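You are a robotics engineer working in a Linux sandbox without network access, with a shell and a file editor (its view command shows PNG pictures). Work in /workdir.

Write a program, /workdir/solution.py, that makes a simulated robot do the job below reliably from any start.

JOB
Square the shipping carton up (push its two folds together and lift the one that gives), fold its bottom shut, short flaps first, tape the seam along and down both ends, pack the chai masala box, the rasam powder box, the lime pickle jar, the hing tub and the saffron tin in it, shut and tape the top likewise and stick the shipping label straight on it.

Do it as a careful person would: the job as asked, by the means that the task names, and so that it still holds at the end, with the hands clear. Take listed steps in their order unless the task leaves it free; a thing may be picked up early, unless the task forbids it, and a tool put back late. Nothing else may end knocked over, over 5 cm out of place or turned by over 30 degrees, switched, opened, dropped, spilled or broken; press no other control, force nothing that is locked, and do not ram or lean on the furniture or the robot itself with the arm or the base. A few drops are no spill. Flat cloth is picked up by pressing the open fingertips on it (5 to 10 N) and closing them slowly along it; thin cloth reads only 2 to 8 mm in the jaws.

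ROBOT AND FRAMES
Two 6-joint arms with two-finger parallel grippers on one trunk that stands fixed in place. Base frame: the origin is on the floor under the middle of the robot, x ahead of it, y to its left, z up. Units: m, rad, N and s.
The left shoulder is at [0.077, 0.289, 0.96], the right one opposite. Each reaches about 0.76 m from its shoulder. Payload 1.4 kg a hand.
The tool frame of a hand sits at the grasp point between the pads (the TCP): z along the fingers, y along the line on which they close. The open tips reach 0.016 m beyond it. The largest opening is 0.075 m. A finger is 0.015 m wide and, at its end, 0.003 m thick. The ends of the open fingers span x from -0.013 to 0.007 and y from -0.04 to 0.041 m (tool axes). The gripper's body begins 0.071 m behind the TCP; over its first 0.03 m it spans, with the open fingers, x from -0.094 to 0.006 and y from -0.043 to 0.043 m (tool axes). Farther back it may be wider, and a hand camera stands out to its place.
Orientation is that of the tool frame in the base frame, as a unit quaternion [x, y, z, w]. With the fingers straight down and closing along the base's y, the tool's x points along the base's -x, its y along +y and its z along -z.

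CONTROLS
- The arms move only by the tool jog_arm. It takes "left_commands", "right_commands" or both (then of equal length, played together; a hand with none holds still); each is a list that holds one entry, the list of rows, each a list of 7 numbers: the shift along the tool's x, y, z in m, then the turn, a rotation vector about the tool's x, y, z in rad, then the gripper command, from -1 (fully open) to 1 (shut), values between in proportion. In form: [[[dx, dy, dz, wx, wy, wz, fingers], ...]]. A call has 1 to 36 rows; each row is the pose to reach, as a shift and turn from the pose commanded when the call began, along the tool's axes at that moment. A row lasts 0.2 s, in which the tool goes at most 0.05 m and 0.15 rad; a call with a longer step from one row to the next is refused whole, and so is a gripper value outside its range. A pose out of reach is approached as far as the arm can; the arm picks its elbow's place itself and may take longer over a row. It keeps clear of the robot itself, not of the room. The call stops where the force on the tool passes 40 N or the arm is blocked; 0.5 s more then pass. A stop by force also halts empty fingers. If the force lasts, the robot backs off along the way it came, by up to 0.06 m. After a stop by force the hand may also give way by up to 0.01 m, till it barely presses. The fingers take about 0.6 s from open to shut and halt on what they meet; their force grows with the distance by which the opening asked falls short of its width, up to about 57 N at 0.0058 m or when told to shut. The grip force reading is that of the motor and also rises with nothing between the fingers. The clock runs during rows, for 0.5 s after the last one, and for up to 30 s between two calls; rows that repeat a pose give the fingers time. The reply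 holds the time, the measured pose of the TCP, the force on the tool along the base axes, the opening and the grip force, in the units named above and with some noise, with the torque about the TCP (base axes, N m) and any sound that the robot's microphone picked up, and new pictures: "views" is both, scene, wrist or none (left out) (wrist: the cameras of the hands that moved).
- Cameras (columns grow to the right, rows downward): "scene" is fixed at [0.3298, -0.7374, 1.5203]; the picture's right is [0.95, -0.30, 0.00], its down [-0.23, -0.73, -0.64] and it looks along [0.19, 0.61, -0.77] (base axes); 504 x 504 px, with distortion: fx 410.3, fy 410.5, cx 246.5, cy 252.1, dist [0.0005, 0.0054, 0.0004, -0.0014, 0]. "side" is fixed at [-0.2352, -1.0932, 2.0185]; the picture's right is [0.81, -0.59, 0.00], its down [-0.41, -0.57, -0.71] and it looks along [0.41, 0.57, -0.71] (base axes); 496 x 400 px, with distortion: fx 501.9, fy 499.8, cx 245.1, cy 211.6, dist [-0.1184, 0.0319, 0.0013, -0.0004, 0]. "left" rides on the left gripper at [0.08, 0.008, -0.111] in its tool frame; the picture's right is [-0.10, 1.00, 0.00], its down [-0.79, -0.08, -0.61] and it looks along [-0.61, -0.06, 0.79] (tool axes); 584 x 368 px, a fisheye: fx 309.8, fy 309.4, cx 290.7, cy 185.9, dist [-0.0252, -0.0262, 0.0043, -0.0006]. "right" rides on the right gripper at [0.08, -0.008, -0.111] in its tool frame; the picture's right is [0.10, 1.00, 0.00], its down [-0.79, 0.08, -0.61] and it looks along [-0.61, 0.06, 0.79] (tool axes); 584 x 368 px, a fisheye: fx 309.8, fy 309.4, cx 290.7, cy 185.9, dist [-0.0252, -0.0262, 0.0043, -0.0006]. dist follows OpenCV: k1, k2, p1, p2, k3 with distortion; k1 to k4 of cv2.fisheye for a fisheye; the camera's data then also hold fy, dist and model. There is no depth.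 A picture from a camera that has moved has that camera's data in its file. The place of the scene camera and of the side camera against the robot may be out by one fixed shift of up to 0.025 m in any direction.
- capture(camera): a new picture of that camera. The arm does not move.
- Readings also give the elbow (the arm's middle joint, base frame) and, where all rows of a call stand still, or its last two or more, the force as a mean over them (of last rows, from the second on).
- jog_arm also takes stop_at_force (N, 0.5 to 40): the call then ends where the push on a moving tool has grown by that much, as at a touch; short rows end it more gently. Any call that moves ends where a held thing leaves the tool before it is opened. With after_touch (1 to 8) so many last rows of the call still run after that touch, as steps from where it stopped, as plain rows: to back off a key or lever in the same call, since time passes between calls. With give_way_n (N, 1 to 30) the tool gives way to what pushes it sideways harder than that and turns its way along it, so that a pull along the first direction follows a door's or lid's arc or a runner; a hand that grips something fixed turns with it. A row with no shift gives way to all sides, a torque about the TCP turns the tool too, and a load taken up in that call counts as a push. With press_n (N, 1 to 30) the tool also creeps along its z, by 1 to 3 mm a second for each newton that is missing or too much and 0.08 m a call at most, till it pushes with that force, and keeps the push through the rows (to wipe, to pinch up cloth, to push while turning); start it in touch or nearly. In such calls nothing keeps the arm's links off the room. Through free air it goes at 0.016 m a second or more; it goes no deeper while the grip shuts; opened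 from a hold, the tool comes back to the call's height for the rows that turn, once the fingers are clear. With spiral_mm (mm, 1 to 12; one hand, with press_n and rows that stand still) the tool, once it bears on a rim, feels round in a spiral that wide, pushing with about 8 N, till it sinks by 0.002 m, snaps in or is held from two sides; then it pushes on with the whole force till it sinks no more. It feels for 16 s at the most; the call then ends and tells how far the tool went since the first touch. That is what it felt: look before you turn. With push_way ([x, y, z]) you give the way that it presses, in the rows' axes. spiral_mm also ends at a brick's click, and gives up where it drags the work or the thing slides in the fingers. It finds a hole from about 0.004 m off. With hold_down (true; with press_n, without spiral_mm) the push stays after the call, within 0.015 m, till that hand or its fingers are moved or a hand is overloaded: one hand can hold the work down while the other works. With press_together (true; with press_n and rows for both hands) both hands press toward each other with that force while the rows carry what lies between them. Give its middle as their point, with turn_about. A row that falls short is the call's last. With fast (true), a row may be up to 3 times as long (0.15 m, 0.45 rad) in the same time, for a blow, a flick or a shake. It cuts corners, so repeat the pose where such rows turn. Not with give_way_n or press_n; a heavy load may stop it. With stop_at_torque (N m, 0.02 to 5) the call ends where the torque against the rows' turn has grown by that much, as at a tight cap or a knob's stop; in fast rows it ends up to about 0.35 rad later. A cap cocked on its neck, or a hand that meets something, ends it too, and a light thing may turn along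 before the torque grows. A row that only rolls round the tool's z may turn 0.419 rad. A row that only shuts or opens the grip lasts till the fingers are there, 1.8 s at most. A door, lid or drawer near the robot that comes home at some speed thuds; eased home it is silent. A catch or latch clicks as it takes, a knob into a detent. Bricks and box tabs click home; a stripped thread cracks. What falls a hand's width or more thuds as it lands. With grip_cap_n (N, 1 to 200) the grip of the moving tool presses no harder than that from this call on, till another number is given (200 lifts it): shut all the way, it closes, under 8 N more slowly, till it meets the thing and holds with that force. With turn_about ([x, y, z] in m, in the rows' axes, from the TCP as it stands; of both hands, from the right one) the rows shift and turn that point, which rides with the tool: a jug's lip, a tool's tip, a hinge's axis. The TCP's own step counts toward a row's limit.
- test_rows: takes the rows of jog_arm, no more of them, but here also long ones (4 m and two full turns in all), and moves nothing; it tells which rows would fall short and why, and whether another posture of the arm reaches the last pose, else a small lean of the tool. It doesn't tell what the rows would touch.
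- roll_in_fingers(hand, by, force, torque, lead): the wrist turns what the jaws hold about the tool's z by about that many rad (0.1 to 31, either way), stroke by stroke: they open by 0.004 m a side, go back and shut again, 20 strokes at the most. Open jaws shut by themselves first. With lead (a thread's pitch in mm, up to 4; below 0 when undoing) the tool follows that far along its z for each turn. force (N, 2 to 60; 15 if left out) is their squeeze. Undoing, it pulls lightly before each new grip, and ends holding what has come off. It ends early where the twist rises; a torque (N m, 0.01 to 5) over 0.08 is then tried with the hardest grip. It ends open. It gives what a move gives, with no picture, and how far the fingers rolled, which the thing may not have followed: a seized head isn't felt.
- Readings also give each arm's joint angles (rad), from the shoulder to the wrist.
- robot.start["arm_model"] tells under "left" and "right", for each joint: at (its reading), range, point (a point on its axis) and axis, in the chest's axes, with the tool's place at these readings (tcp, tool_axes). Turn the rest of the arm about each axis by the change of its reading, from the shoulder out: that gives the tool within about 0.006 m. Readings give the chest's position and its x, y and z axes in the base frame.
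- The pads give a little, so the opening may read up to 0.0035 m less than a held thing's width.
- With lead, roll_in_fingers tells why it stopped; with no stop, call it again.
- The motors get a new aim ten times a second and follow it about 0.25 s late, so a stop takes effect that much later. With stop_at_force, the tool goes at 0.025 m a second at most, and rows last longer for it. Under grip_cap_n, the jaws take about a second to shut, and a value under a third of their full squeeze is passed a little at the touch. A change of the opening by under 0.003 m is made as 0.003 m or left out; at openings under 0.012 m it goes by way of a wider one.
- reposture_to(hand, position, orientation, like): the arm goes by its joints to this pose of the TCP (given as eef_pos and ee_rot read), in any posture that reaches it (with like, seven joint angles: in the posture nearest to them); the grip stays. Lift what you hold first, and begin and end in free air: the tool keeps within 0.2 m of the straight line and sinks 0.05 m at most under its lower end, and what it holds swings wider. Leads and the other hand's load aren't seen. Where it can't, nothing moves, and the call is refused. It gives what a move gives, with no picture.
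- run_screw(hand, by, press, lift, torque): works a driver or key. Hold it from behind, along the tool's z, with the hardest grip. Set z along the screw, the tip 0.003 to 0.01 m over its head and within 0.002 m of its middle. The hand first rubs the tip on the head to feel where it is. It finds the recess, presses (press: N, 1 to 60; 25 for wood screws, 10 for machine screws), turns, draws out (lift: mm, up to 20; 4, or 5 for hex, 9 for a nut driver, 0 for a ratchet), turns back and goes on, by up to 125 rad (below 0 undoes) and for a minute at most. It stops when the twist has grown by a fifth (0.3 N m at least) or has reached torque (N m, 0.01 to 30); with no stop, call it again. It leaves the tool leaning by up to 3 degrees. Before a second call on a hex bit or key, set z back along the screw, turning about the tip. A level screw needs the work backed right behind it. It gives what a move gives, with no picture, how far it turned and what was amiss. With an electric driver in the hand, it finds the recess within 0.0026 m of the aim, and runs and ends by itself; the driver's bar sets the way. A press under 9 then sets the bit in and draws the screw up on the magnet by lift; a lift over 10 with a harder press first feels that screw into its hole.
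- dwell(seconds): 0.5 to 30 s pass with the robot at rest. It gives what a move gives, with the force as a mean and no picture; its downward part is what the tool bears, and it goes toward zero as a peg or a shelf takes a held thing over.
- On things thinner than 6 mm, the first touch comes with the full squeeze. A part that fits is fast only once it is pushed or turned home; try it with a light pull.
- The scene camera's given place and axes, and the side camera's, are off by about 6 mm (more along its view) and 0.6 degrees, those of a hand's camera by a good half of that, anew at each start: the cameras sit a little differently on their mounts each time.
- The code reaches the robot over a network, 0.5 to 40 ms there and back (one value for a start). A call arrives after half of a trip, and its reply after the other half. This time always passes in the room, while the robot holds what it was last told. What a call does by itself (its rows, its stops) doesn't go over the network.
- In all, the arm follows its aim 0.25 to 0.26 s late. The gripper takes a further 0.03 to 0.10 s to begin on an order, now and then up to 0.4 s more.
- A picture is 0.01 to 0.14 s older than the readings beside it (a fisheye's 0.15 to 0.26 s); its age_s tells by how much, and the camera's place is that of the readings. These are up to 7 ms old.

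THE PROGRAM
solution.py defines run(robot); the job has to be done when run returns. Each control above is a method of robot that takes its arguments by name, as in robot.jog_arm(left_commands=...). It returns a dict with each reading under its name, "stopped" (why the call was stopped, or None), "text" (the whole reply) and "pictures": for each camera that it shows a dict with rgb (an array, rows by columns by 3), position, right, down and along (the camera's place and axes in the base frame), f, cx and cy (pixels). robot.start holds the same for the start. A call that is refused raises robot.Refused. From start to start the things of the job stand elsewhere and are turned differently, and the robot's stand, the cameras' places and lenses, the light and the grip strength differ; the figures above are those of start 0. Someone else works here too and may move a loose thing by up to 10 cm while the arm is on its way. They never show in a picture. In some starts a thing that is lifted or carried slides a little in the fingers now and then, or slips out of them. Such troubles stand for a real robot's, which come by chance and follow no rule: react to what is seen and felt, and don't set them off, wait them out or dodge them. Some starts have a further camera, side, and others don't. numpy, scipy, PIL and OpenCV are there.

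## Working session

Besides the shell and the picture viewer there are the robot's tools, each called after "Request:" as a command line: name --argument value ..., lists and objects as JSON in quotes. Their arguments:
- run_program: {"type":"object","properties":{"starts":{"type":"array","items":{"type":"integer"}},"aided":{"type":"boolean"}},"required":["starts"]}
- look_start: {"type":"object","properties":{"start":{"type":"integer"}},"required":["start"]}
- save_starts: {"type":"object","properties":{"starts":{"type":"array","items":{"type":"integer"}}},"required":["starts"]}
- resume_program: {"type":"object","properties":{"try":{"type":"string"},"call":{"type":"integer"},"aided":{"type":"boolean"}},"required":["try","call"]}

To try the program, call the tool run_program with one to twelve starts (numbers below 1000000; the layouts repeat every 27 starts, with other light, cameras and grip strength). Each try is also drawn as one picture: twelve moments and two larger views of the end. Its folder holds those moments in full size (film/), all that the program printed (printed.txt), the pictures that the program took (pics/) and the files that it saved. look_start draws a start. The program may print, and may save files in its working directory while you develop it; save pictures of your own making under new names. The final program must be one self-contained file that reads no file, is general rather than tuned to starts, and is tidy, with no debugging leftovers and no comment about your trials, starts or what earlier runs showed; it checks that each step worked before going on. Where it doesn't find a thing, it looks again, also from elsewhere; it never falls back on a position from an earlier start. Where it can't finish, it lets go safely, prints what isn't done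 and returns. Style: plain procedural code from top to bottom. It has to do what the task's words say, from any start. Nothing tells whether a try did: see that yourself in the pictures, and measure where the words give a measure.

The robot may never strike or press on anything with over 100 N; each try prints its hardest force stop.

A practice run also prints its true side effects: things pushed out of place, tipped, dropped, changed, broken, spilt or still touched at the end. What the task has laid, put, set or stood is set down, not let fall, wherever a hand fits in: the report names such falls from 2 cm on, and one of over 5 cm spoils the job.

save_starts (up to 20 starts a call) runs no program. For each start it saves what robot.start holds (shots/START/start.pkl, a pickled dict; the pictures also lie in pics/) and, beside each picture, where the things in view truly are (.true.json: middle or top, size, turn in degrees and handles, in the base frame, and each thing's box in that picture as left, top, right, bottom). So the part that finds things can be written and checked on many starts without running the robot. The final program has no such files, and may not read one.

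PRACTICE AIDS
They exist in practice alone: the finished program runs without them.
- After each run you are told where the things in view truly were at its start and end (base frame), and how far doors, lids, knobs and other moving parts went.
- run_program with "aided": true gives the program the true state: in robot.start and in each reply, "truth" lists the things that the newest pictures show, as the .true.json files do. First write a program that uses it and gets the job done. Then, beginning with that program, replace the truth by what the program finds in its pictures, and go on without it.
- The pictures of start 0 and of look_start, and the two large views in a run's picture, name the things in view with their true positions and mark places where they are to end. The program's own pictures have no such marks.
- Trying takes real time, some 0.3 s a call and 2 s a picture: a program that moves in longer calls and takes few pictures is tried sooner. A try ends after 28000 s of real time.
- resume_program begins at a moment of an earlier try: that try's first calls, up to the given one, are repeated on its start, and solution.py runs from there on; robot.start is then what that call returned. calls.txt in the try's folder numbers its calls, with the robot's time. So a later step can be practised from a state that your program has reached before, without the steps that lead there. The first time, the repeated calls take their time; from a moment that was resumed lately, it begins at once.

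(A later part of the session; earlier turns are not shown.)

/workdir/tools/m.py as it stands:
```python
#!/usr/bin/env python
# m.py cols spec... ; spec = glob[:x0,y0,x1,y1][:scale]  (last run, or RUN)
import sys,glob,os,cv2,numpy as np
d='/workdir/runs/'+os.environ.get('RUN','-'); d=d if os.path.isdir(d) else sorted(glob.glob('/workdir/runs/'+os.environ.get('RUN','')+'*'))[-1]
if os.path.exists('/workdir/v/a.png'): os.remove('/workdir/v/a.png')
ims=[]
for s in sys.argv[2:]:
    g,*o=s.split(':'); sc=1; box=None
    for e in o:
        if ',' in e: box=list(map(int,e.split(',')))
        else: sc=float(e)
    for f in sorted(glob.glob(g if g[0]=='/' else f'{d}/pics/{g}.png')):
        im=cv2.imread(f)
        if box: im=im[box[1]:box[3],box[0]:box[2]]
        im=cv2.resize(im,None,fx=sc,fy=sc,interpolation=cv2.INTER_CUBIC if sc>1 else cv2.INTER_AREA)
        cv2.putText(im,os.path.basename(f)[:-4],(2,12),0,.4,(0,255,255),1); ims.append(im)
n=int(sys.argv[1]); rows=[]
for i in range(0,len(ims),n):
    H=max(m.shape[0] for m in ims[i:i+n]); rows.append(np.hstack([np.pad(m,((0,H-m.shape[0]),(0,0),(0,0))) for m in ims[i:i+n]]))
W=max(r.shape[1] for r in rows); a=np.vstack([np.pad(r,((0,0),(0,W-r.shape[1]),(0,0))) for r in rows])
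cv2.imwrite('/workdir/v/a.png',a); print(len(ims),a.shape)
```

View /workdir/v/a.png

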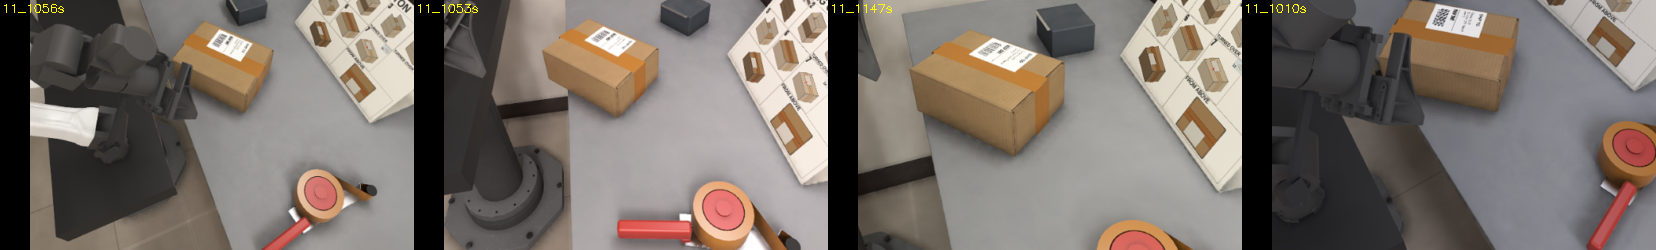

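```bash
cd /workdir; ls runs/128_start15{4,8,9}/film | tr '\n' ' '; python3 tools/m.py 4 '/workdir/runs/128_start*/film/0[5-8]_*.png:60,100,504,420:0.9'
```

```text
runs/128_start154/film: 00_0s.png 01_85s.png 02_158s.png 03_305s.png 04_458s.png 05_562s.png 06_692s.png 07_764s.png 08_848s.png 09_930s.png 10_973s.png 11_1053s.png  runs/128_start158/film: 00_0s.png 01_86s.png 02_193s.png 03_391s.png 04_525s.png 05_622s.png 06_760s.png 07_822s.png 08_894s.png 09_1022s.png 10_1072s.png 11_1147s.png  runs/128_start159/film: 00_0s.png 01_64s.png 02_154s.png 03_269s.png 04_442s.png 05_530s.png 06_641s.png 07_759s.png 08_829s.png 09_894s.png 10_942s.png 11_1010s.png 16 (1080, 1600, 3)
```

View /workdir/v/a.png

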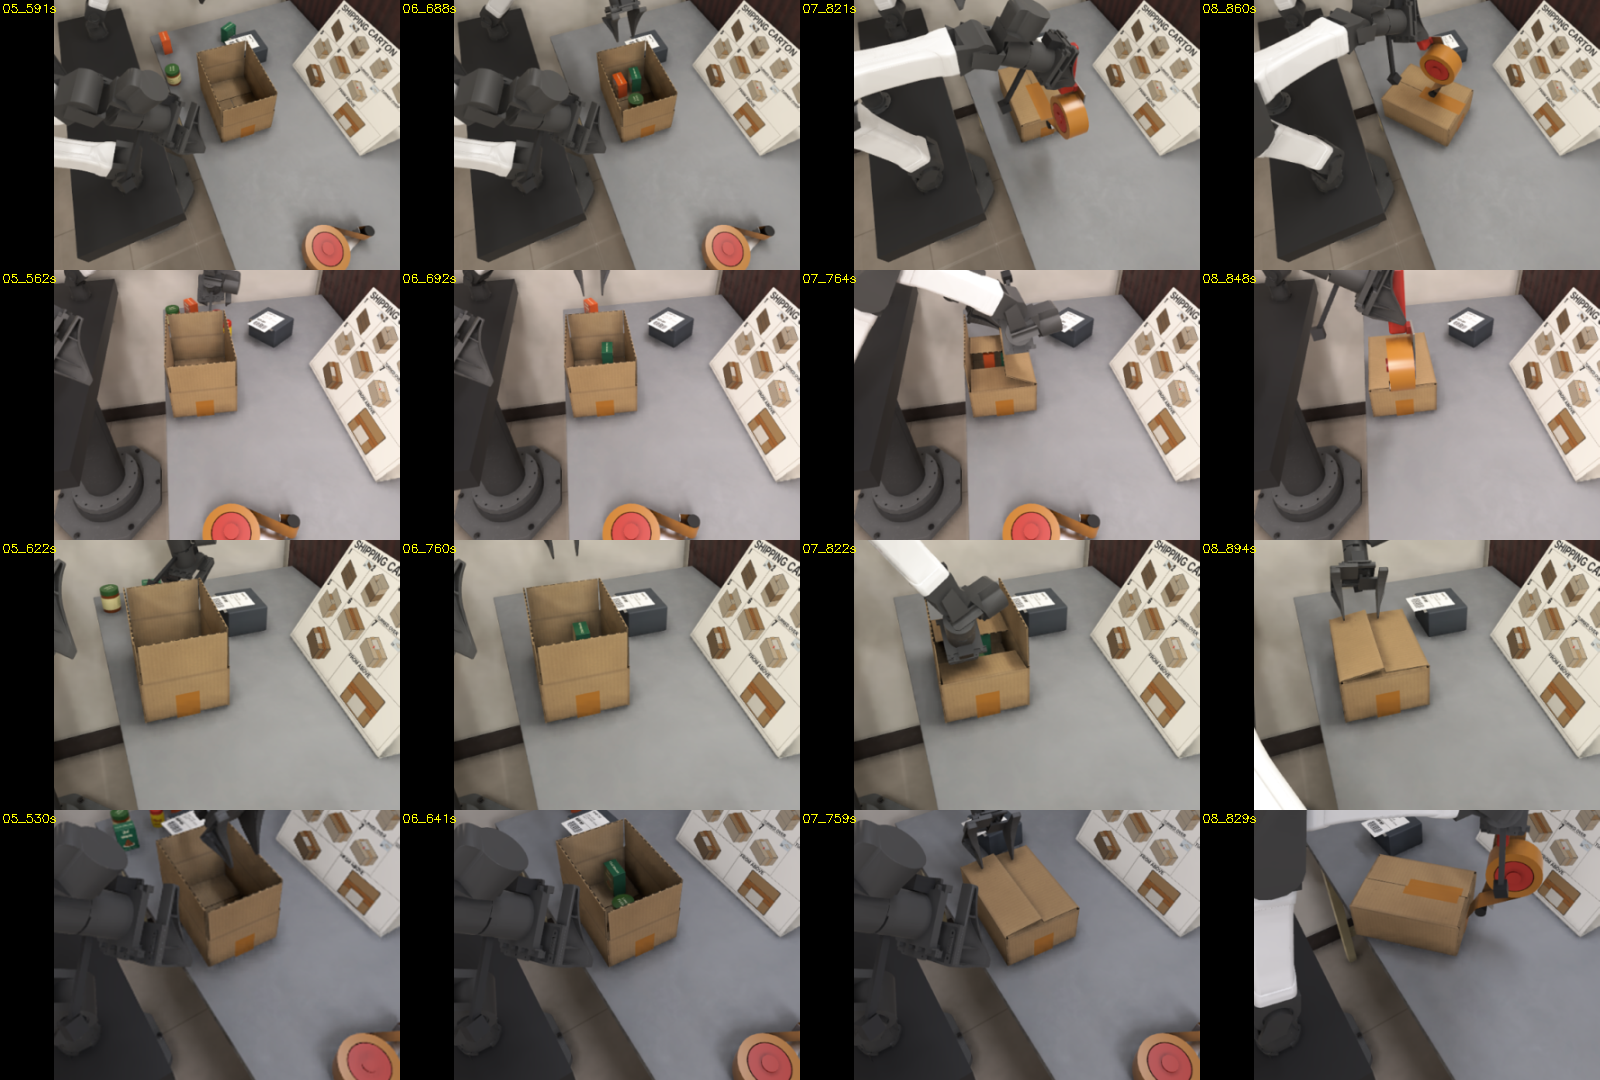

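Request:
run_program --starts '[141,148,161,155]' --aided false

```text
start 141: the program ran to its end; ended at 1104 s after 672 calls; force stops 0; side effects: none; picture: runs/129_start141/film.png
truly, at the start (base frame, m): shipping carton middle [0.472, -0.136, 0.742], turned -71.0 degrees; chai masala box middle [0.544, 0.253, 0.777], turned 15.0 degrees; shipping carton inside top [0.43, -0.15, 0.828], turned -71.0 degrees; rasam powder box middle [0.422, 0.086, 0.777], turned 5.0 degrees; lime pickle jar middle [0.718, -0.008, 0.775], turned 120.0 degrees; hing tub middle [0.395, 0.214, 0.771], turned -23.0 degrees; saffron tin middle [0.638, 0.263, 0.758], turned 54.0 degrees; shipping label middle [0.678, 0.136, 0.815], turned -88.0 degrees; shipping carton left bottom flap middle [0.375, -0.131, 0.749], turned to 0.0 degrees (shut 90.0, open 0.0); shipping carton front bottom flap middle [0.383, -0.166, 0.742], turned to 0.0 degrees (shut 90.0, open 0.0); shipping carton left wall middle [0.461, -0.103, 0.749], turned to 2.0 degrees (shut 90.0, open 0.0); shipping carton left top flap middle [0.546, -0.074, 0.749], turned to 0.0 degrees (shut 90.0, open 0.0); shipping carton back bottom flap middle [0.437, -0.327, 0.752], turned to 0.0 degrees (shut 90.0, open 0.0); shipping carton front top flap middle [0.561, -0.106, 0.742], turned to 0.0 degrees (shut 90.0, open 0.0); shipping carton back wall middle [0.526, -0.297, 0.752], turned to 178.0 degrees (shut 90.0, open 0.0)
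truly, at the end (base frame, m): shipping carton middle [0.499, -0.058, 0.792], turned -45.0 degrees; shipping label middle [0.465, -0.084, 0.845], turned -133.0 degrees; shipping carton left top flap middle [0.383, -0.063, 0.839], turned to 89.9 degrees (shut 90.0, open 0.0); shipping carton left wall middle [0.352, -0.033, 0.792], turned to 89.4 degrees (shut 90.0, open 0.0); shipping carton back wall middle [0.377, -0.181, 0.792], turned to 90.6 degrees (shut 90.0, open 0.0); shipping carton back top flap middle [0.408, -0.151, 0.843], turned to 89.9 degrees (shut 90.0, open 0.0); shipping carton front top flap middle [0.468, -0.088, 0.843], turned to 90.2 degrees (shut 90.0, open 0.0); shipping carton right top flap middle [0.493, -0.176, 0.839], turned to 89.9 degrees (shut 90.0, open 0.0); shipping carton right wall middle [0.524, -0.206, 0.792], turned to 89.4 degrees (shut 90.0, open 0.0)
truly, parts that move: shipping carton left bottom flap turns from 90 (shut) to 0 (open) degrees: 0 at the start, -0.1 to 98.2 on the way, 89.7 at the end; shipping carton front bottom flap turns from 90 (shut) to 0 (open) degrees: 0 at the start, -1.8 to 90.3 on the way, 90 at the end; shipping carton left wall turns from 90 (shut) to 0 (open) degrees: 2 at the start, 2 to 135 on the way, 89.4 at the end; shipping carton left top flap turns from 90 (shut) to 0 (open) degrees: 0 at the start, -1.5 to 95.5 on the way, 89.9 at the end; shipping carton back bottom flap turns from 90 (shut) to 0 (open) degrees: 0 at the start, -25.8 to 90.3 on the way, 90 at the end; shipping carton front top flap turns from 90 (shut) to 0 (open) degrees: 0 at the start, -1.5 to 90.3 on the way, 90.2 at the end; shipping carton back wall turns from 90 (shut) to 0 (open) degrees: 178 at the start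, 45 to 178 on the way, 90.6 at the end; shipping carton back top flap turns from 90 (shut) to 0 (open) degrees: 0 at the start, -0.9 to 90.3 on the way, 89.9 at the end
The carton is packed, taped and labelled.

start 148: the program ran to its end; ended at 1085 s after 640 calls; force stops 0; side effects: none; picture: runs/129_start148/film.png
truly, at the start (base frame, m): shipping carton middle [0.452, -0.146, 0.742], turned 10.0 degrees; chai masala box middle [0.435, 0.307, 0.777], turned 125.0 degrees; shipping carton inside top [0.46, -0.19, 0.828], turned 10.0 degrees; rasam powder box middle [0.522, 0.064, 0.777], turned 114.0 degrees; lime pickle jar middle [0.397, 0.071, 0.775], turned 130.0 degrees; hing tub middle [0.418, 0.388, 0.771], turned -164.0 degrees; saffron tin middle [0.57, 0.365, 0.758], turned 71.0 degrees; shipping label middle [0.642, 0.146, 0.815], turned -82.0 degrees; shipping carton left top flap middle [0.402, -0.064, 0.749], turned to 0.0 degrees (shut 90.0, open 0.0); shipping carton left wall middle [0.418, -0.152, 0.749], turned to 2.0 degrees (shut 90.0, open 0.0); shipping carton front top flap middle [0.436, -0.054, 0.742], turned to 0.0 degrees (shut 90.0, open 0.0); shipping carton left bottom flap middle [0.433, -0.241, 0.749], turned to 0.0 degrees (shut 90.0, open 0.0); shipping carton front bottom flap middle [0.468, -0.239, 0.742], turned to 0.0 degrees (shut 90.0, open 0.0); shipping carton back top flap middle [0.604, -0.025, 0.752], turned to 0.0 degrees (shut 90.0, open 0.0); shipping carton back wall middle [0.62, -0.118, 0.752], turned to 178.0 degrees (shut 90.0, open 0.0); shipping carton back bottom flap middle [0.635, -0.21, 0.752], turned to 0.0 degrees (shut 90.0, open 0.0)
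truly, at the end (base frame, m): shipping carton middle [0.486, -0.071, 0.792], turned -50.0 degrees; shipping label middle [0.447, -0.096, 0.845], turned -138.0 degrees; shipping carton left top flap middle [0.366, -0.066, 0.839], turned to 89.8 degrees (shut 90.0, open 0.0); shipping carton left wall middle [0.339, -0.033, 0.792], turned to 91.2 degrees (shut 90.0, open 0.0); shipping carton back top flap middle [0.384, -0.153, 0.843], turned to 89.9 degrees (shut 90.0, open 0.0); shipping carton back wall middle [0.351, -0.18, 0.792], turned to 88.8 degrees (shut 90.0, open 0.0); shipping carton front top flap middle [0.453, -0.099, 0.843], turned to 90.1 degrees (shut 90.0, open 0.0); shipping carton right top flap middle [0.47, -0.185, 0.839], turned to 89.8 degrees (shut 90.0, open 0.0); shipping carton back bottom flap middle [0.384, -0.153, 0.742], turned to 90.0 degrees (shut 90.0, open 0.0); shipping carton right wall middle [0.497, -0.219, 0.792], turned to 91.2 degrees (shut 90.0, open 0.0)
truly, parts that move: shipping carton left top flap turns from 90 (shut) to 0 (open) degrees: 0 at the start, -0.9 to 97.4 on the way, 89.8 at the end; shipping carton left wall turns from 90 (shut) to 0 (open) degrees: 2 at the start, 2 to 101.4 on the way, 91.2 at the end; shipping carton front top flap turns from 90 (shut) to 0 (open) degrees: 0 at the start, -0.8 to 90.3 on the way, 90.1 at the end; shipping carton left bottom flap turns from 90 (shut) to 0 (open) degrees: 0 at the start, -0.1 to 97.1 on the way, 89.7 at the end; shipping carton front bottom flap turns from 90 (shut) to 0 (open) degrees: 0 at the start, -1.5 to 90.1 on the way, 90 at the end; shipping carton back top flap turns from 90 (shut) to 0 (open) degrees: 0 at the start, -0.8 to 90.3 on the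 way, 89.9 at the end; shipping carton back wall turns from 90 (shut) to 0 (open) degrees: 178 at the start, 45 to 178 on the way, 88.8 at the end; shipping carton back bottom flap turns from 90 (shut) to 0 (open) degrees: 0 at the start, -24.3 to 90.3 on the way, 90 at the end
The carton is packed, taped and labelled.

start 161: the program ran to its end; ended at 1113 s after 653 calls; force stops 0; side effects: none; picture: runs/129_start161/film.png
truly, at the start (base frame, m): chai masala box middle [0.434, 0.143, 0.777], turned 140.0 degrees; shipping carton inside top [0.478, -0.163, 0.828], turned -76.0 degrees; rasam powder box middle [0.557, 0.305, 0.777], turned -79.0 degrees; lime pickle jar middle [0.482, 0.296, 0.775], turned 158.0 degrees; hing tub middle [0.522, 0.029, 0.771], turned 75.0 degrees; saffron tin middle [0.634, 0.293, 0.758], turned 16.0 degrees; shipping label middle [0.679, 0.086, 0.815], turned -109.0 degrees; shipping carton left bottom flap middle [0.426, -0.139, 0.749], turned to 0.0 degrees (shut 90.0, open 0.0); shipping carton front bottom flap middle [0.43, -0.174, 0.742], turned to 0.0 degrees (shut 90.0, open 0.0); shipping carton left wall middle [0.513, -0.118, 0.749], turned to 2.0 degrees (shut 90.0, open 0.0); shipping carton back bottom flap middle [0.47, -0.34, 0.752], turned to 0.0 degrees (shut 90.0, open 0.0); shipping carton left top flap middle [0.601, -0.097, 0.749], turned to 0.0 degrees (shut 90.0, open 0.0); shipping carton front top flap middle [0.613, -0.13, 0.742], turned to 0.0 degrees (shut 90.0, open 0.0); shipping carton right bottom flap middle [0.482, -0.373, 0.745], turned to -0.0 degrees (shut 90.0, open 0.0)
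truly, at the end (base frame, m): shipping carton middle [0.481, -0.072, 0.792], turned -49.0 degrees; shipping label middle [0.447, -0.1, 0.845], turned -138.0 degrees; shipping carton left top flap middle [0.365, -0.071, 0.839], turned to 89.9 degrees (shut 90.0, open 0.0); shipping carton back top flap middle [0.384, -0.16, 0.843], turned to 90.0 degrees (shut 90.0, open 0.0); shipping carton back wall middle [0.352, -0.189, 0.792], turned to 91.1 degrees (shut 90.0, open 0.0); shipping carton left wall middle [0.336, -0.039, 0.792], turned to 88.9 degrees (shut 90.0, open 0.0); shipping carton right top flap middle [0.467, -0.19, 0.839], turned to 89.9 degrees (shut 90.0, open 0.0); shipping carton front top flap middle [0.448, -0.1, 0.843], turned to 90.2 degrees (shut 90.0, open 0.0); shipping carton back bottom flap middle [0.384, -0.16, 0.742], turned to 90.0 degrees (shut 90.0, open 0.0); shipping carton right wall middle [0.496, -0.222, 0.792], turned to 88.9 degrees (shut 90.0, open 0.0)
truly, parts that move: shipping carton left bottom flap turns from 90 (shut) to 0 (open) degrees: 0 at the start, -0.5 to 96.8 on the way, 89.7 at the end; shipping carton front bottom flap turns from 90 (shut) to 0 (open) degrees: 0 at the start, -1.6 to 90.3 on the way, 90 at the end; shipping carton left wall turns from 90 (shut) to 0 (open) degrees: 2 at the start, 2 to 107.5 on the way, 88.9 at the end; shipping carton back bottom flap turns from 90 (shut) to 0 (open) degrees: 0 at the start, -17 to 90.3 on the way, 90 at the end; shipping carton left top flap turns from 90 (shut) to 0 (open) degrees: 0 at the start, -0.1 to 97.4 on the way, 89.9 at the end; shipping carton front top flap turns from 90 (shut) to 0 (open) degrees: 0 at the start, -0.9 to 90.3 on the way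, 90.2 at the end; shipping carton right bottom flap turns from 90 (shut) to 0 (open) degrees: -0 at the start, -0 to 101.8 on the way, 89.7 at the end; shipping carton back wall turns from 90 (shut) to 0 (open) degrees: 178 at the start, 45 to 178 on the way, 91.1 at the end
The carton is packed, taped and labelled.

start 155: the program ran to its end; ended at 1056 s after 640 calls; force stops 0; side effects: none; picture: runs/129_start155/film.png
truly, at the start (base frame, m): shipping carton middle [0.457, -0.148, 0.742], turned -81.0 degrees; chai masala box middle [0.292, 0.207, 0.777], turned -78.0 degrees; shipping carton inside top [0.412, -0.156, 0.828], turned -81.0 degrees; rasam powder box middle [0.422, 0.067, 0.777], turned 136.0 degrees; lime pickle jar middle [0.458, 0.16, 0.775], turned 108.0 degrees; hing tub middle [0.304, 0.11, 0.771], turned -107.0 degrees; saffron tin middle [0.661, 0.017, 0.758], turned 164.0 degrees; shipping label middle [0.572, 0.15, 0.815], turned -79.0 degrees; shipping carton left bottom flap middle [0.362, -0.128, 0.749], turned to 0.0 degrees (shut 90.0, open 0.0); shipping carton front bottom flap middle [0.364, -0.163, 0.742], turned to 0.0 degrees (shut 90.0, open 0.0); shipping carton left wall middle [0.451, -0.114, 0.749], turned to 2.0 degrees (shut 90.0, open 0.0); shipping carton back bottom flap middle [0.391, -0.331, 0.752], turned to 0.0 degrees (shut 90.0, open 0.0); shipping carton left top flap middle [0.54, -0.1, 0.749], turned to 0.0 degrees (shut 90.0, open 0.0); shipping carton right bottom flap middle [0.4, -0.365, 0.745], turned to -0.0 degrees (shut 90.0, open 0.0); shipping carton back wall middle [0.483, -0.316, 0.752], turned to 178.0 degrees (shut 90.0, open 0.0); shipping carton front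 top flap middle [0.549, -0.134, 0.742], turned to 0.0 degrees (shut 90.0, open 0.0)
truly, at the end (base frame, m): shipping carton middle [0.484, -0.069, 0.792], turned -50.0 degrees; shipping label middle [0.449, -0.097, 0.845], turned -140.0 degrees; shipping carton left top flap middle [0.366, -0.064, 0.839], turned to 89.9 degrees (shut 90.0, open 0.0); shipping carton back top flap middle [0.382, -0.151, 0.843], turned to 90.0 degrees (shut 90.0, open 0.0); shipping carton left wall middle [0.339, -0.03, 0.792], turned to 90.6 degrees (shut 90.0, open 0.0); shipping carton back wall middle [0.349, -0.179, 0.792], turned to 89.4 degrees (shut 90.0, open 0.0); shipping carton right top flap middle [0.467, -0.184, 0.839], turned to 89.9 degrees (shut 90.0, open 0.0); shipping carton front top flap middle [0.45, -0.097, 0.843], turned to 90.2 degrees (shut 90.0, open 0.0); shipping carton back bottom flap middle [0.382, -0.151, 0.742], turned to 90.0 degrees (shut 90.0, open 0.0); shipping carton right wall middle [0.494, -0.218, 0.792], turned to 90.6 degrees (shut 90.0, open 0.0); label feeder middle [0.597, 0.155, 0.777], turned -79.0 degrees; red tape gun middle [0.471, -0.571, 0.769], turned 12.0 degrees
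truly, parts that move: shipping carton left bottom flap turns from 90 (shut) to 0 (open) degrees: 0 at the start, 0 to 95 on the way, 89.7 at the end; shipping carton front bottom flap turns from 90 (shut) to 0 (open) degrees: 0 at the start, -1.5 to 90.3 on the way, 90 at the end; shipping carton left wall turns from 90 (shut) to 0 (open) degrees: 2 at the start, 2 to 103.5 on the way, 90.6 at the end; shipping carton back bottom flap turns from 90 (shut) to 0 (open) degrees: 0 at the start, -25.6 to 90.3 on the way, 90 at the end; shipping carton left top flap turns from 90 (shut) to 0 (open) degrees: 0 at the start, -0.1 to 94.5 on the way, 89.9 at the end; shipping carton right bottom flap turns from 90 (shut) to 0 (open) degrees: -0 at the start, -0 to 98.8 on the way, 89.7 at the end; shipping carton back wall turns from 90 (shut) to 0 (open) degrees: 178 at the start, 45 to 178 on the way, 89.4 at the end; shipping carton front top flap turns from 90 (shut) to 0 (open) degrees: 0 at the start, -0.6 to 90.3 on the way, 90.2 at the end
The carton is packed, taped and labelled.
```

```bash
cd /workdir; python3 tools/m.py 4 '/workdir/runs/129_start*/film/0[67]_*.png:60,100,504,420:0.9' '/workdir/runs/129_start*/film/11_*.png:60,100,504,420:0.9'
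```

```text
12 (810, 1600, 3)
```

View /workdir/v/a.png

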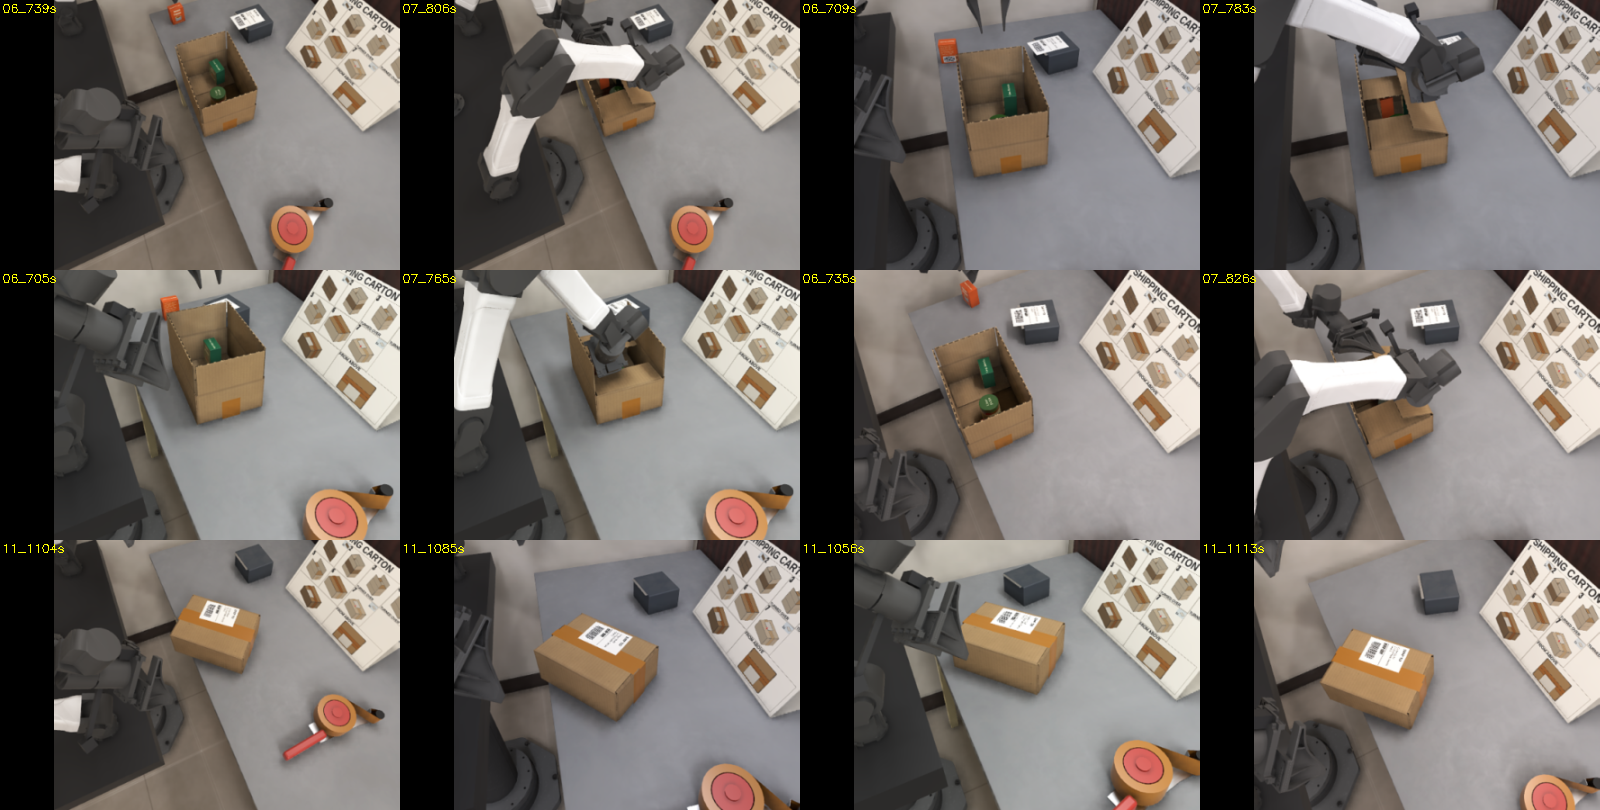

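Request:
run_program --starts '[27022,54021,81025,108009]' --aided false

```text
start 27022: the program ran to its end; ended at 1080 s after 648 calls; force stops 0; side effects: none; picture: runs/130_start27022/film.png
truly, at the start (base frame, m): chai masala box middle [0.407, 0.255, 0.777], turned -69.0 degrees; shipping carton inside top [0.509, -0.139, 0.828], turned -114.0 degrees; rasam powder box middle [0.394, 0.112, 0.777], turned -106.0 degrees; lime pickle jar middle [0.47, 0.076, 0.775], turned 149.0 degrees; hing tub middle [0.511, 0.164, 0.771], turned 150.0 degrees; saffron tin middle [0.588, 0.261, 0.758], turned -157.0 degrees; shipping label middle [0.671, 0.101, 0.815], turned -112.0 degrees; shipping carton front bottom flap middle [0.464, -0.119, 0.742], turned to 0.0 degrees (shut 90.0, open 0.0); shipping carton left bottom flap middle [0.482, -0.088, 0.749], turned to 0.0 degrees (shut 90.0, open 0.0); shipping carton back bottom flap middle [0.394, -0.274, 0.752], turned to 0.0 degrees (shut 90.0, open 0.0); shipping carton right bottom flap middle [0.384, -0.308, 0.745], turned to -0.0 degrees (shut 90.0, open 0.0); shipping carton left wall middle [0.564, -0.125, 0.749], turned to 2.0 degrees (shut 90.0, open 0.0); shipping carton back wall middle [0.48, -0.312, 0.752], turned to 178.0 degrees (shut 90.0, open 0.0); shipping carton right wall middle [0.466, -0.345, 0.745], turned to 2.0 degrees (shut 90.0, open 0.0); shipping carton left top flap middle [0.646, -0.162, 0.749], turned to 0.0 degrees (shut 90.0, open 0.0); shipping carton front top flap middle [0.635, -0.196, 0.742], turned to 0.0 degrees (shut 90.0, open 0.0)
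truly, at the end (base frame, m): shipping carton middle [0.492, -0.063, 0.792], turned -49.0 degrees; shipping label middle [0.455, -0.084, 0.845], turned -136.0 degrees; shipping carton left top flap middle [0.376, -0.06, 0.839], turned to 89.9 degrees (shut 90.0, open 0.0); shipping carton left wall middle [0.347, -0.028, 0.792], turned to 89.2 degrees (shut 90.0, open 0.0); shipping carton back top flap middle [0.394, -0.149, 0.843], turned to 90.0 degrees (shut 90.0, open 0.0); shipping carton back wall middle [0.362, -0.178, 0.792], turned to 90.8 degrees (shut 90.0, open 0.0); shipping carton right top flap middle [0.478, -0.18, 0.839], turned to 89.9 degrees (shut 90.0, open 0.0); shipping carton front top flap middle [0.459, -0.091, 0.843], turned to 90.2 degrees (shut 90.0, open 0.0); shipping carton back bottom flap middle [0.394, -0.149, 0.742], turned to 90.0 degrees (shut 90.0, open 0.0); shipping carton right wall middle [0.506, -0.213, 0.792], turned to 89.2 degrees (shut 90.0, open 0.0)
truly, parts that move: shipping carton front bottom flap turns from 90 (shut) to 0 (open) degrees: 0 at the start, -1.5 to 90.1 on the way, 90 at the end; shipping carton left bottom flap turns from 90 (shut) to 0 (open) degrees: 0 at the start, 0 to 96 on the way, 89.7 at the end; shipping carton back bottom flap turns from 90 (shut) to 0 (open) degrees: 0 at the start, -26.7 to 90.3 on the way, 90 at the end; shipping carton right bottom flap turns from 90 (shut) to 0 (open) degrees: -0 at the start, -0 to 101.1 on the way, 89.7 at the end; shipping carton left wall turns from 90 (shut) to 0 (open) degrees: 2 at the start, 2 to 102 on the way, 89.2 at the end; shipping carton back wall turns from 90 (shut) to 0 (open) degrees: 178 at the start, 45 to 178 on the way, 90.8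 at the end; shipping carton right wall turns from 90 (shut) to 0 (open) degrees: 2 at the start, 2 to 135 on the way, 89.2 at the end; shipping carton left top flap turns from 90 (shut) to 0 (open) degrees: 0 at the start, -1.6 to 97 on the way, 89.9 at the end
The carton is packed, taped and labelled.

start 54021: the program ran to its end; ended at 1029 s after 621 calls; force stops 0; side effects: none; picture: runs/130_start54021/film.png
truly, at the start (base frame, m): shipping carton middle [0.489, -0.131, 0.742], turned -90.0 degrees; chai masala box middle [0.42, 0.239, 0.777], turned -142.0 degrees; shipping carton inside top [0.444, -0.131, 0.828], turned -90.0 degrees; rasam powder box middle [0.532, 0.168, 0.777], turned 91.0 degrees; lime pickle jar middle [0.463, 0.068, 0.775], turned -95.0 degrees; hing tub middle [0.346, 0.077, 0.771], turned 24.0 degrees; saffron tin middle [0.567, 0.357, 0.758], turned -31.0 degrees; shipping label middle [0.651, 0.138, 0.815], turned -93.0 degrees; shipping carton left bottom flap middle [0.399, -0.095, 0.749], turned to 0.0 degrees (shut 90.0, open 0.0); shipping carton front bottom flap middle [0.395, -0.13, 0.742], turned to 0.0 degrees (shut 90.0, open 0.0); shipping carton left wall middle [0.489, -0.096, 0.749], turned to 2.0 degrees (shut 90.0, open 0.0); shipping carton back bottom flap middle [0.394, -0.3, 0.752], turned to 0.0 degrees (shut 90.0, open 0.0); shipping carton right bottom flap middle [0.398, -0.335, 0.745], turned to -0.0 degrees (shut 90.0, open 0.0); shipping carton back wall middle [0.488, -0.301, 0.752], turned to 178.0 degrees (shut 90.0, open 0.0); shipping carton left top flap middle [0.579, -0.096, 0.749], turned to 0.0 degrees (shut 90.0, open 0.0); shipping carton front top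 flap middle [0.583, -0.131, 0.742], turned to 0.0 degrees (shut 90.0, open 0.0)
truly, at the end (base frame, m): shipping carton middle [0.485, -0.066, 0.792], turned -51.0 degrees; shipping label middle [0.451, -0.094, 0.845], turned -137.0 degrees; shipping carton left top flap middle [0.37, -0.062, 0.839], turned to 89.9 degrees (shut 90.0, open 0.0); shipping carton left wall middle [0.342, -0.029, 0.792], turned to 88.9 degrees (shut 90.0, open 0.0); shipping carton back top flap middle [0.386, -0.152, 0.843], turned to 90.0 degrees (shut 90.0, open 0.0); shipping carton back wall middle [0.353, -0.179, 0.792], turned to 91.1 degrees (shut 90.0, open 0.0); shipping carton front top flap middle [0.452, -0.094, 0.843], turned to 90.2 degrees (shut 90.0, open 0.0); shipping carton right top flap middle [0.469, -0.184, 0.839], turned to 89.9 degrees (shut 90.0, open 0.0); shipping carton back bottom flap middle [0.386, -0.152, 0.742], turned to 90.0 degrees (shut 90.0, open 0.0); shipping carton right wall middle [0.497, -0.217, 0.792], turned to 88.9 degrees (shut 90.0, open 0.0); red tape gun middle [0.494, -0.542, 0.769], turned 11.0 degrees
truly, parts that move: shipping carton left bottom flap turns from 90 (shut) to 0 (open) degrees: 0 at the start, 0 to 96 on the way, 89.7 at the end; shipping carton front bottom flap turns from 90 (shut) to 0 (open) degrees: 0 at the start, -1.5 to 90.3 on the way, 90 at the end; shipping carton left wall turns from 90 (shut) to 0 (open) degrees: 2 at the start, 2 to 102.4 on the way, 88.9 at the end; shipping carton back bottom flap turns from 90 (shut) to 0 (open) degrees: 0 at the start, -25.9 to 90.3 on the way, 90 at the end; shipping carton right bottom flap turns from 90 (shut) to 0 (open) degrees: -0 at the start, -0.3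 to 100.4 on the way, 89.7 at the end; shipping carton back wall turns from 90 (shut) to 0 (open) degrees: 178 at the start, 45 to 178 on the way, 91.1 at the end; shipping carton left top flap turns from 90 (shut) to 0 (open) degrees: 0 at the start, -0.1 to 96.8 on the way, 89.9 at the end; shipping carton front top flap turns from 90 (shut) to 0 (open) degrees: 0 at the start, -0.7 to 90.3 on the way, 90.2 at the end
The carton is packed, taped and labelled.

start 81025: the program ran to its end; ended at 1060 s after 644 calls; force stops 0; side effects: none; picture: runs/130_start81025/film.png
truly, at the start (base frame, m): chai masala box middle [0.456, 0.048, 0.777], turned -129.0 degrees; shipping carton inside top [0.462, -0.186, 0.828], turned -79.0 degrees; rasam powder box middle [0.399, 0.166, 0.777], turned 175.0 degrees; lime pickle jar middle [0.508, 0.193, 0.775], turned 173.0 degrees; hing tub middle [0.537, 0.023, 0.771], turned 26.0 degrees; saffron tin middle [0.444, 0.282, 0.758], turned -33.0 degrees; shipping label middle [0.702, -0.019, 0.815], turned -71.0 degrees; shipping carton left bottom flap middle [0.411, -0.16, 0.749], turned to 0.0 degrees (shut 90.0, open 0.0); shipping carton front bottom flap middle [0.414, -0.195, 0.742], turned to 0.0 degrees (shut 90.0, open 0.0); shipping carton left wall middle [0.499, -0.143, 0.749], turned to 2.0 degrees (shut 90.0, open 0.0); shipping carton back bottom flap middle [0.446, -0.362, 0.752], turned to 0.0 degrees (shut 90.0, open 0.0); shipping carton left top flap middle [0.588, -0.126, 0.749], turned to 0.0 degrees (shut 90.0, open 0.0); shipping carton front top flap middle [0.598, -0.16, 0.742], turned to 0.0 degrees (shut 90.0, open 0.0); shipping carton right bottom flap middle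 [0.457, -0.396, 0.745], turned to -0.0 degrees (shut 90.0, open 0.0); shipping carton back wall middle [0.538, -0.344, 0.752], turned to 178.0 degrees (shut 90.0, open 0.0); shipping carton right wall middle [0.545, -0.379, 0.745], turned to 2.0 degrees (shut 90.0, open 0.0)
truly, at the end (base frame, m): shipping carton middle [0.496, -0.061, 0.792], turned -46.0 degrees; shipping label middle [0.466, -0.096, 0.845], turned -137.0 degrees; shipping carton left top flap middle [0.379, -0.064, 0.839], turned to 89.9 degrees (shut 90.0, open 0.0); shipping carton left wall middle [0.349, -0.033, 0.792], turned to 89.9 degrees (shut 90.0, open 0.0); shipping carton back wall middle [0.371, -0.181, 0.792], turned to 90.1 degrees (shut 90.0, open 0.0); shipping carton back top flap middle [0.402, -0.151, 0.843], turned to 90.0 degrees (shut 90.0, open 0.0); shipping carton front top flap middle [0.465, -0.091, 0.843], turned to 90.1 degrees (shut 90.0, open 0.0); shipping carton right top flap middle [0.488, -0.178, 0.839], turned to 89.9 degrees (shut 90.0, open 0.0); shipping carton back bottom flap middle [0.402, -0.151, 0.742], turned to 90.0 degrees (shut 90.0, open 0.0); shipping carton right wall middle [0.518, -0.209, 0.792], turned to 89.9 degrees (shut 90.0, open 0.0)
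truly, parts that move: shipping carton left bottom flap turns from 90 (shut) to 0 (open) degrees: 0 at the start, 0 to 93.8 on the way, 89.7 at the end; shipping carton front bottom flap turns from 90 (shut) to 0 (open) degrees: 0 at the start, -1.5 to 90.2 on the way, 90 at the end; shipping carton left wall turns from 90 (shut) to 0 (open) degrees: 2 at the start, 2 to 103.2 on the way, 89.9 at the end; shipping carton back bottom flap turns from 90 (shut) to 0 (open) degrees: 0 at the start, -21.3 to 90.3 on the way, 90 at the end; shipping carton left top flap turns from 90 (shut) to 0 (open) degrees: 0 at the start, -0.1 to 95.4 on the way, 89.9 at the end; shipping carton front top flap turns from 90 (shut) to 0 (open) degrees: 0 at the start, -0.6 to 90.3 on the way, 90.1 at the end; shipping carton right bottom flap turns from 90 (shut) to 0 (open) degrees: -0 at the start, -0.4 to 97.8 on the way, 89.7 at the end; shipping carton back wall turns from 90 (shut) to 0 (open) degrees: 178 at the start, 45 to 178 on the way, 90.1 at the end
The carton is packed, taped and labelled.

start 108009: the program ran to its end; ended at 1028 s after 616 calls; force stops 0; side effects: none; picture: runs/130_start108009/film.png
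truly, at the start (base frame, m): shipping carton middle [0.444, -0.203, 0.742], turned -81.0 degrees; chai masala box middle [0.415, 0.176, 0.777], turned -118.0 degrees; shipping carton inside top [0.4, -0.21, 0.828], turned -81.0 degrees; rasam powder box middle [0.482, 0.268, 0.777], turned 103.0 degrees; lime pickle jar middle [0.45, 0.008, 0.775], turned -152.0 degrees; hing tub middle [0.437, 0.089, 0.771], turned -23.0 degrees; saffron tin middle [0.366, 0.254, 0.758], turned 80.0 degrees; shipping label middle [0.623, 0.09, 0.815], turned -62.0 degrees; shipping carton left bottom flap middle [0.35, -0.182, 0.749], turned to 0.0 degrees (shut 90.0, open 0.0); shipping carton front bottom flap middle [0.351, -0.217, 0.742], turned to 0.0 degrees (shut 90.0, open 0.0); shipping carton left wall middle [0.439, -0.168, 0.749], turned to 2.0 degrees (shut 90.0, open 0.0); shipping carton left top flap middle [0.528, -0.155, 0.749], turned to 0.0 degrees (shut 90.0, open 0.0); shipping carton front top flap middle [0.537, -0.189, 0.742], turned to 0.0 degrees (shut 90.0, open 0.0); shipping carton back bottom flap middle [0.377, -0.385, 0.752], turned to 0.0 degrees (shut 90.0, open 0.0); shipping carton back wall middle [0.47, -0.371, 0.752], turned to 178.0 degrees (shut 90.0, open 0.0); shipping carton right bottom flap middle [0.386, -0.419, 0.745], turned to -0.0 degrees (shut 90.0, open 0.0)
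truly, at the end (base frame, m): shipping carton middle [0.469, -0.087, 0.792], turned -51.0 degrees; shipping label middle [0.443, -0.121, 0.845], turned -141.0 degrees; shipping carton back top flap middle [0.368, -0.17, 0.843], turned to 90.0 degrees (shut 90.0, open 0.0); shipping carton back wall middle [0.334, -0.197, 0.792], turned to 90.7 degrees (shut 90.0, open 0.0); shipping carton left top flap middle [0.353, -0.08, 0.839], turned to 89.9 degrees (shut 90.0, open 0.0); shipping carton left wall middle [0.326, -0.047, 0.792], turned to 89.3 degrees (shut 90.0, open 0.0); shipping carton right top flap middle [0.45, -0.204, 0.839], turned to 89.9 degrees (shut 90.0, open 0.0); shipping carton front top flap middle [0.435, -0.114, 0.843], turned to 90.2 degrees (shut 90.0, open 0.0); shipping carton back bottom flap middle [0.368, -0.17, 0.742], turned to 90.0 degrees (shut 90.0, open 0.0); shipping carton right wall middle [0.477, -0.237, 0.792], turned to 89.3 degrees (shut 90.0, open 0.0); red tape gun middle [0.486, -0.554, 0.769], turned 1.0 degrees
truly, parts that move: shipping carton left bottom flap turns from 90 (shut) to 0 (open) degrees: 0 at the start, 0 to 95.6 on the way, 89.7 at the end; shipping carton front bottom flap turns from 90 (shut) to 0 (open) degrees: 0 at the start, -1.5 to 90.3 on the way, 90 at the end; shipping carton left wall turns from 90 (shut) to 0 (open) degrees: 2 at the start, 2 to 103.2 on the way, 89.3 at the end; shipping carton left top flap turns from 90 (shut) to 0 (open) degrees: 0 at the start, 0 to 94.7 on the way, 89.9 at the end; shipping carton front top flap turns from 90 (shut) to 0 (open) degrees: 0 at the start, -0.1 to 90.3 on the way, 90.2 at the end; shipping carton back bottom flap turns from 90 (shut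) to 0 (open) degrees: 0 at the start, -25.8 to 90.3 on the way, 90 at the end; shipping carton back wall turns from 90 (shut) to 0 (open) degrees: 178 at the start, 45 to 178 on the way, 90.7 at the end; shipping carton right bottom flap turns from 90 (shut) to 0 (open) degrees: -0 at the start, -0 to 98.8 on the way, 89.7 at the end
The carton is packed, taped and labelled.
```

```bash
cd /workdir; python3 tools/m.py 4 '/workdir/runs/130_start*/film/06_*.png:60,100,504,420:0.9' '/workdir/runs/130_start*/film/07_*.png:60,100,504,420:0.9' '/workdir/runs/130_start*/film/11_*.png:60,100,504,420:0.9'; ls runs/130_start27022/pics | wc -l; ls runs/130_start27022/pics | tail -20
```

```text
12 (810, 1600, 3)
420
638_right.json
638_right.png
639_scene.json
639_scene.png
640_side.json
640_side.png
658_left.json
658_left.png
659_right.json
659_right.png
660_scene.json
660_scene.png
661_side.json
661_side.png
665_right.json
665_right.png
666_scene.json
666_scene.png
667_side.json
667_side.png
```

View /workdir/v/a.png

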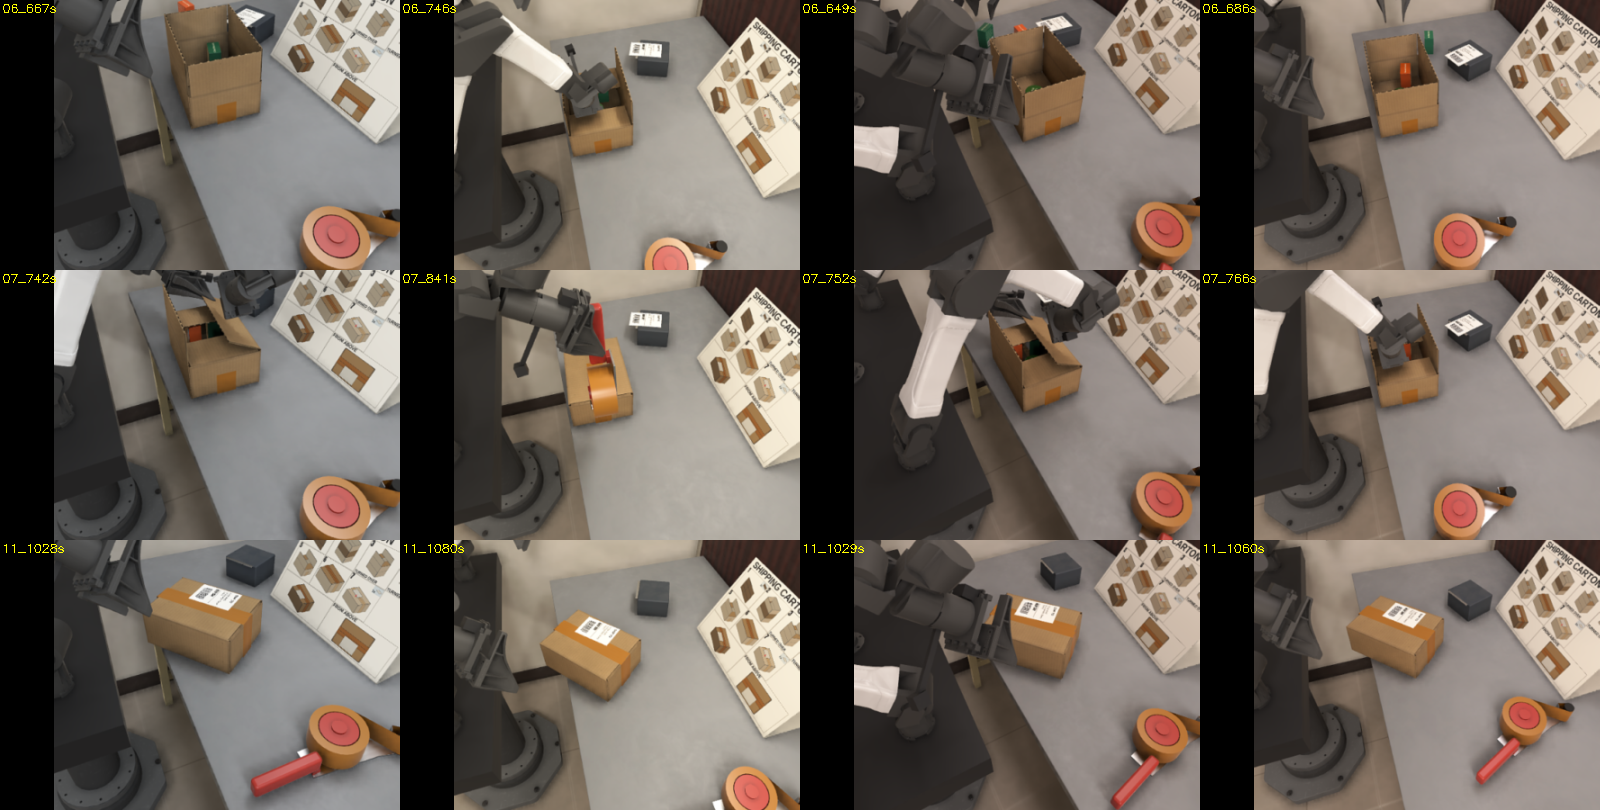

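```bash
cd /workdir; cat runs/130_start27022/pics/658_left.json | head -c 600; echo; cat > /tmp/chk.py <<'E'
import glob, os, json, numpy as np, cv2
runs = sorted(glob.glob('/workdir/runs/128_*')+glob.glob('/workdir/runs/129_*')+glob.glob('/workdir/runs/130_*'))
tiles=[]
for r in runs:
    f = sorted(glob.glob(r+'/pics/*_left.png'))[-1]
    im = cv2.imread(f)[:, 60:524]
    im = cv2.resize(im, None, fx=.85, fy=.85)
    cv2.putText(im, r.split('start')[1], (5,18), 0, .6, (0,255,255), 2)
    tiles.append(im)
cv2.imwrite('/workdir/v/a.png', np.vstack([np.hstack(tiles[i:i+4]) for i in range(0,12,4)]))
E
python3 /tmp/chk.py
```

```text
{"position": [0.1908, 0.2032, 1.1022], "right": [0.1763, 0.8157, -0.551], "down": [0.6643, 0.3145, 0.6782], "along": [0.7265, -0.4856, -0.4863], "f": 309.8, "cx": 290.7, "cy": 185.9, "fy": 309.4, "dist": [-0.0252, -0.0262, 0.0043, -0.0006], "model": "fisheye", "age_s": 0.24}
```

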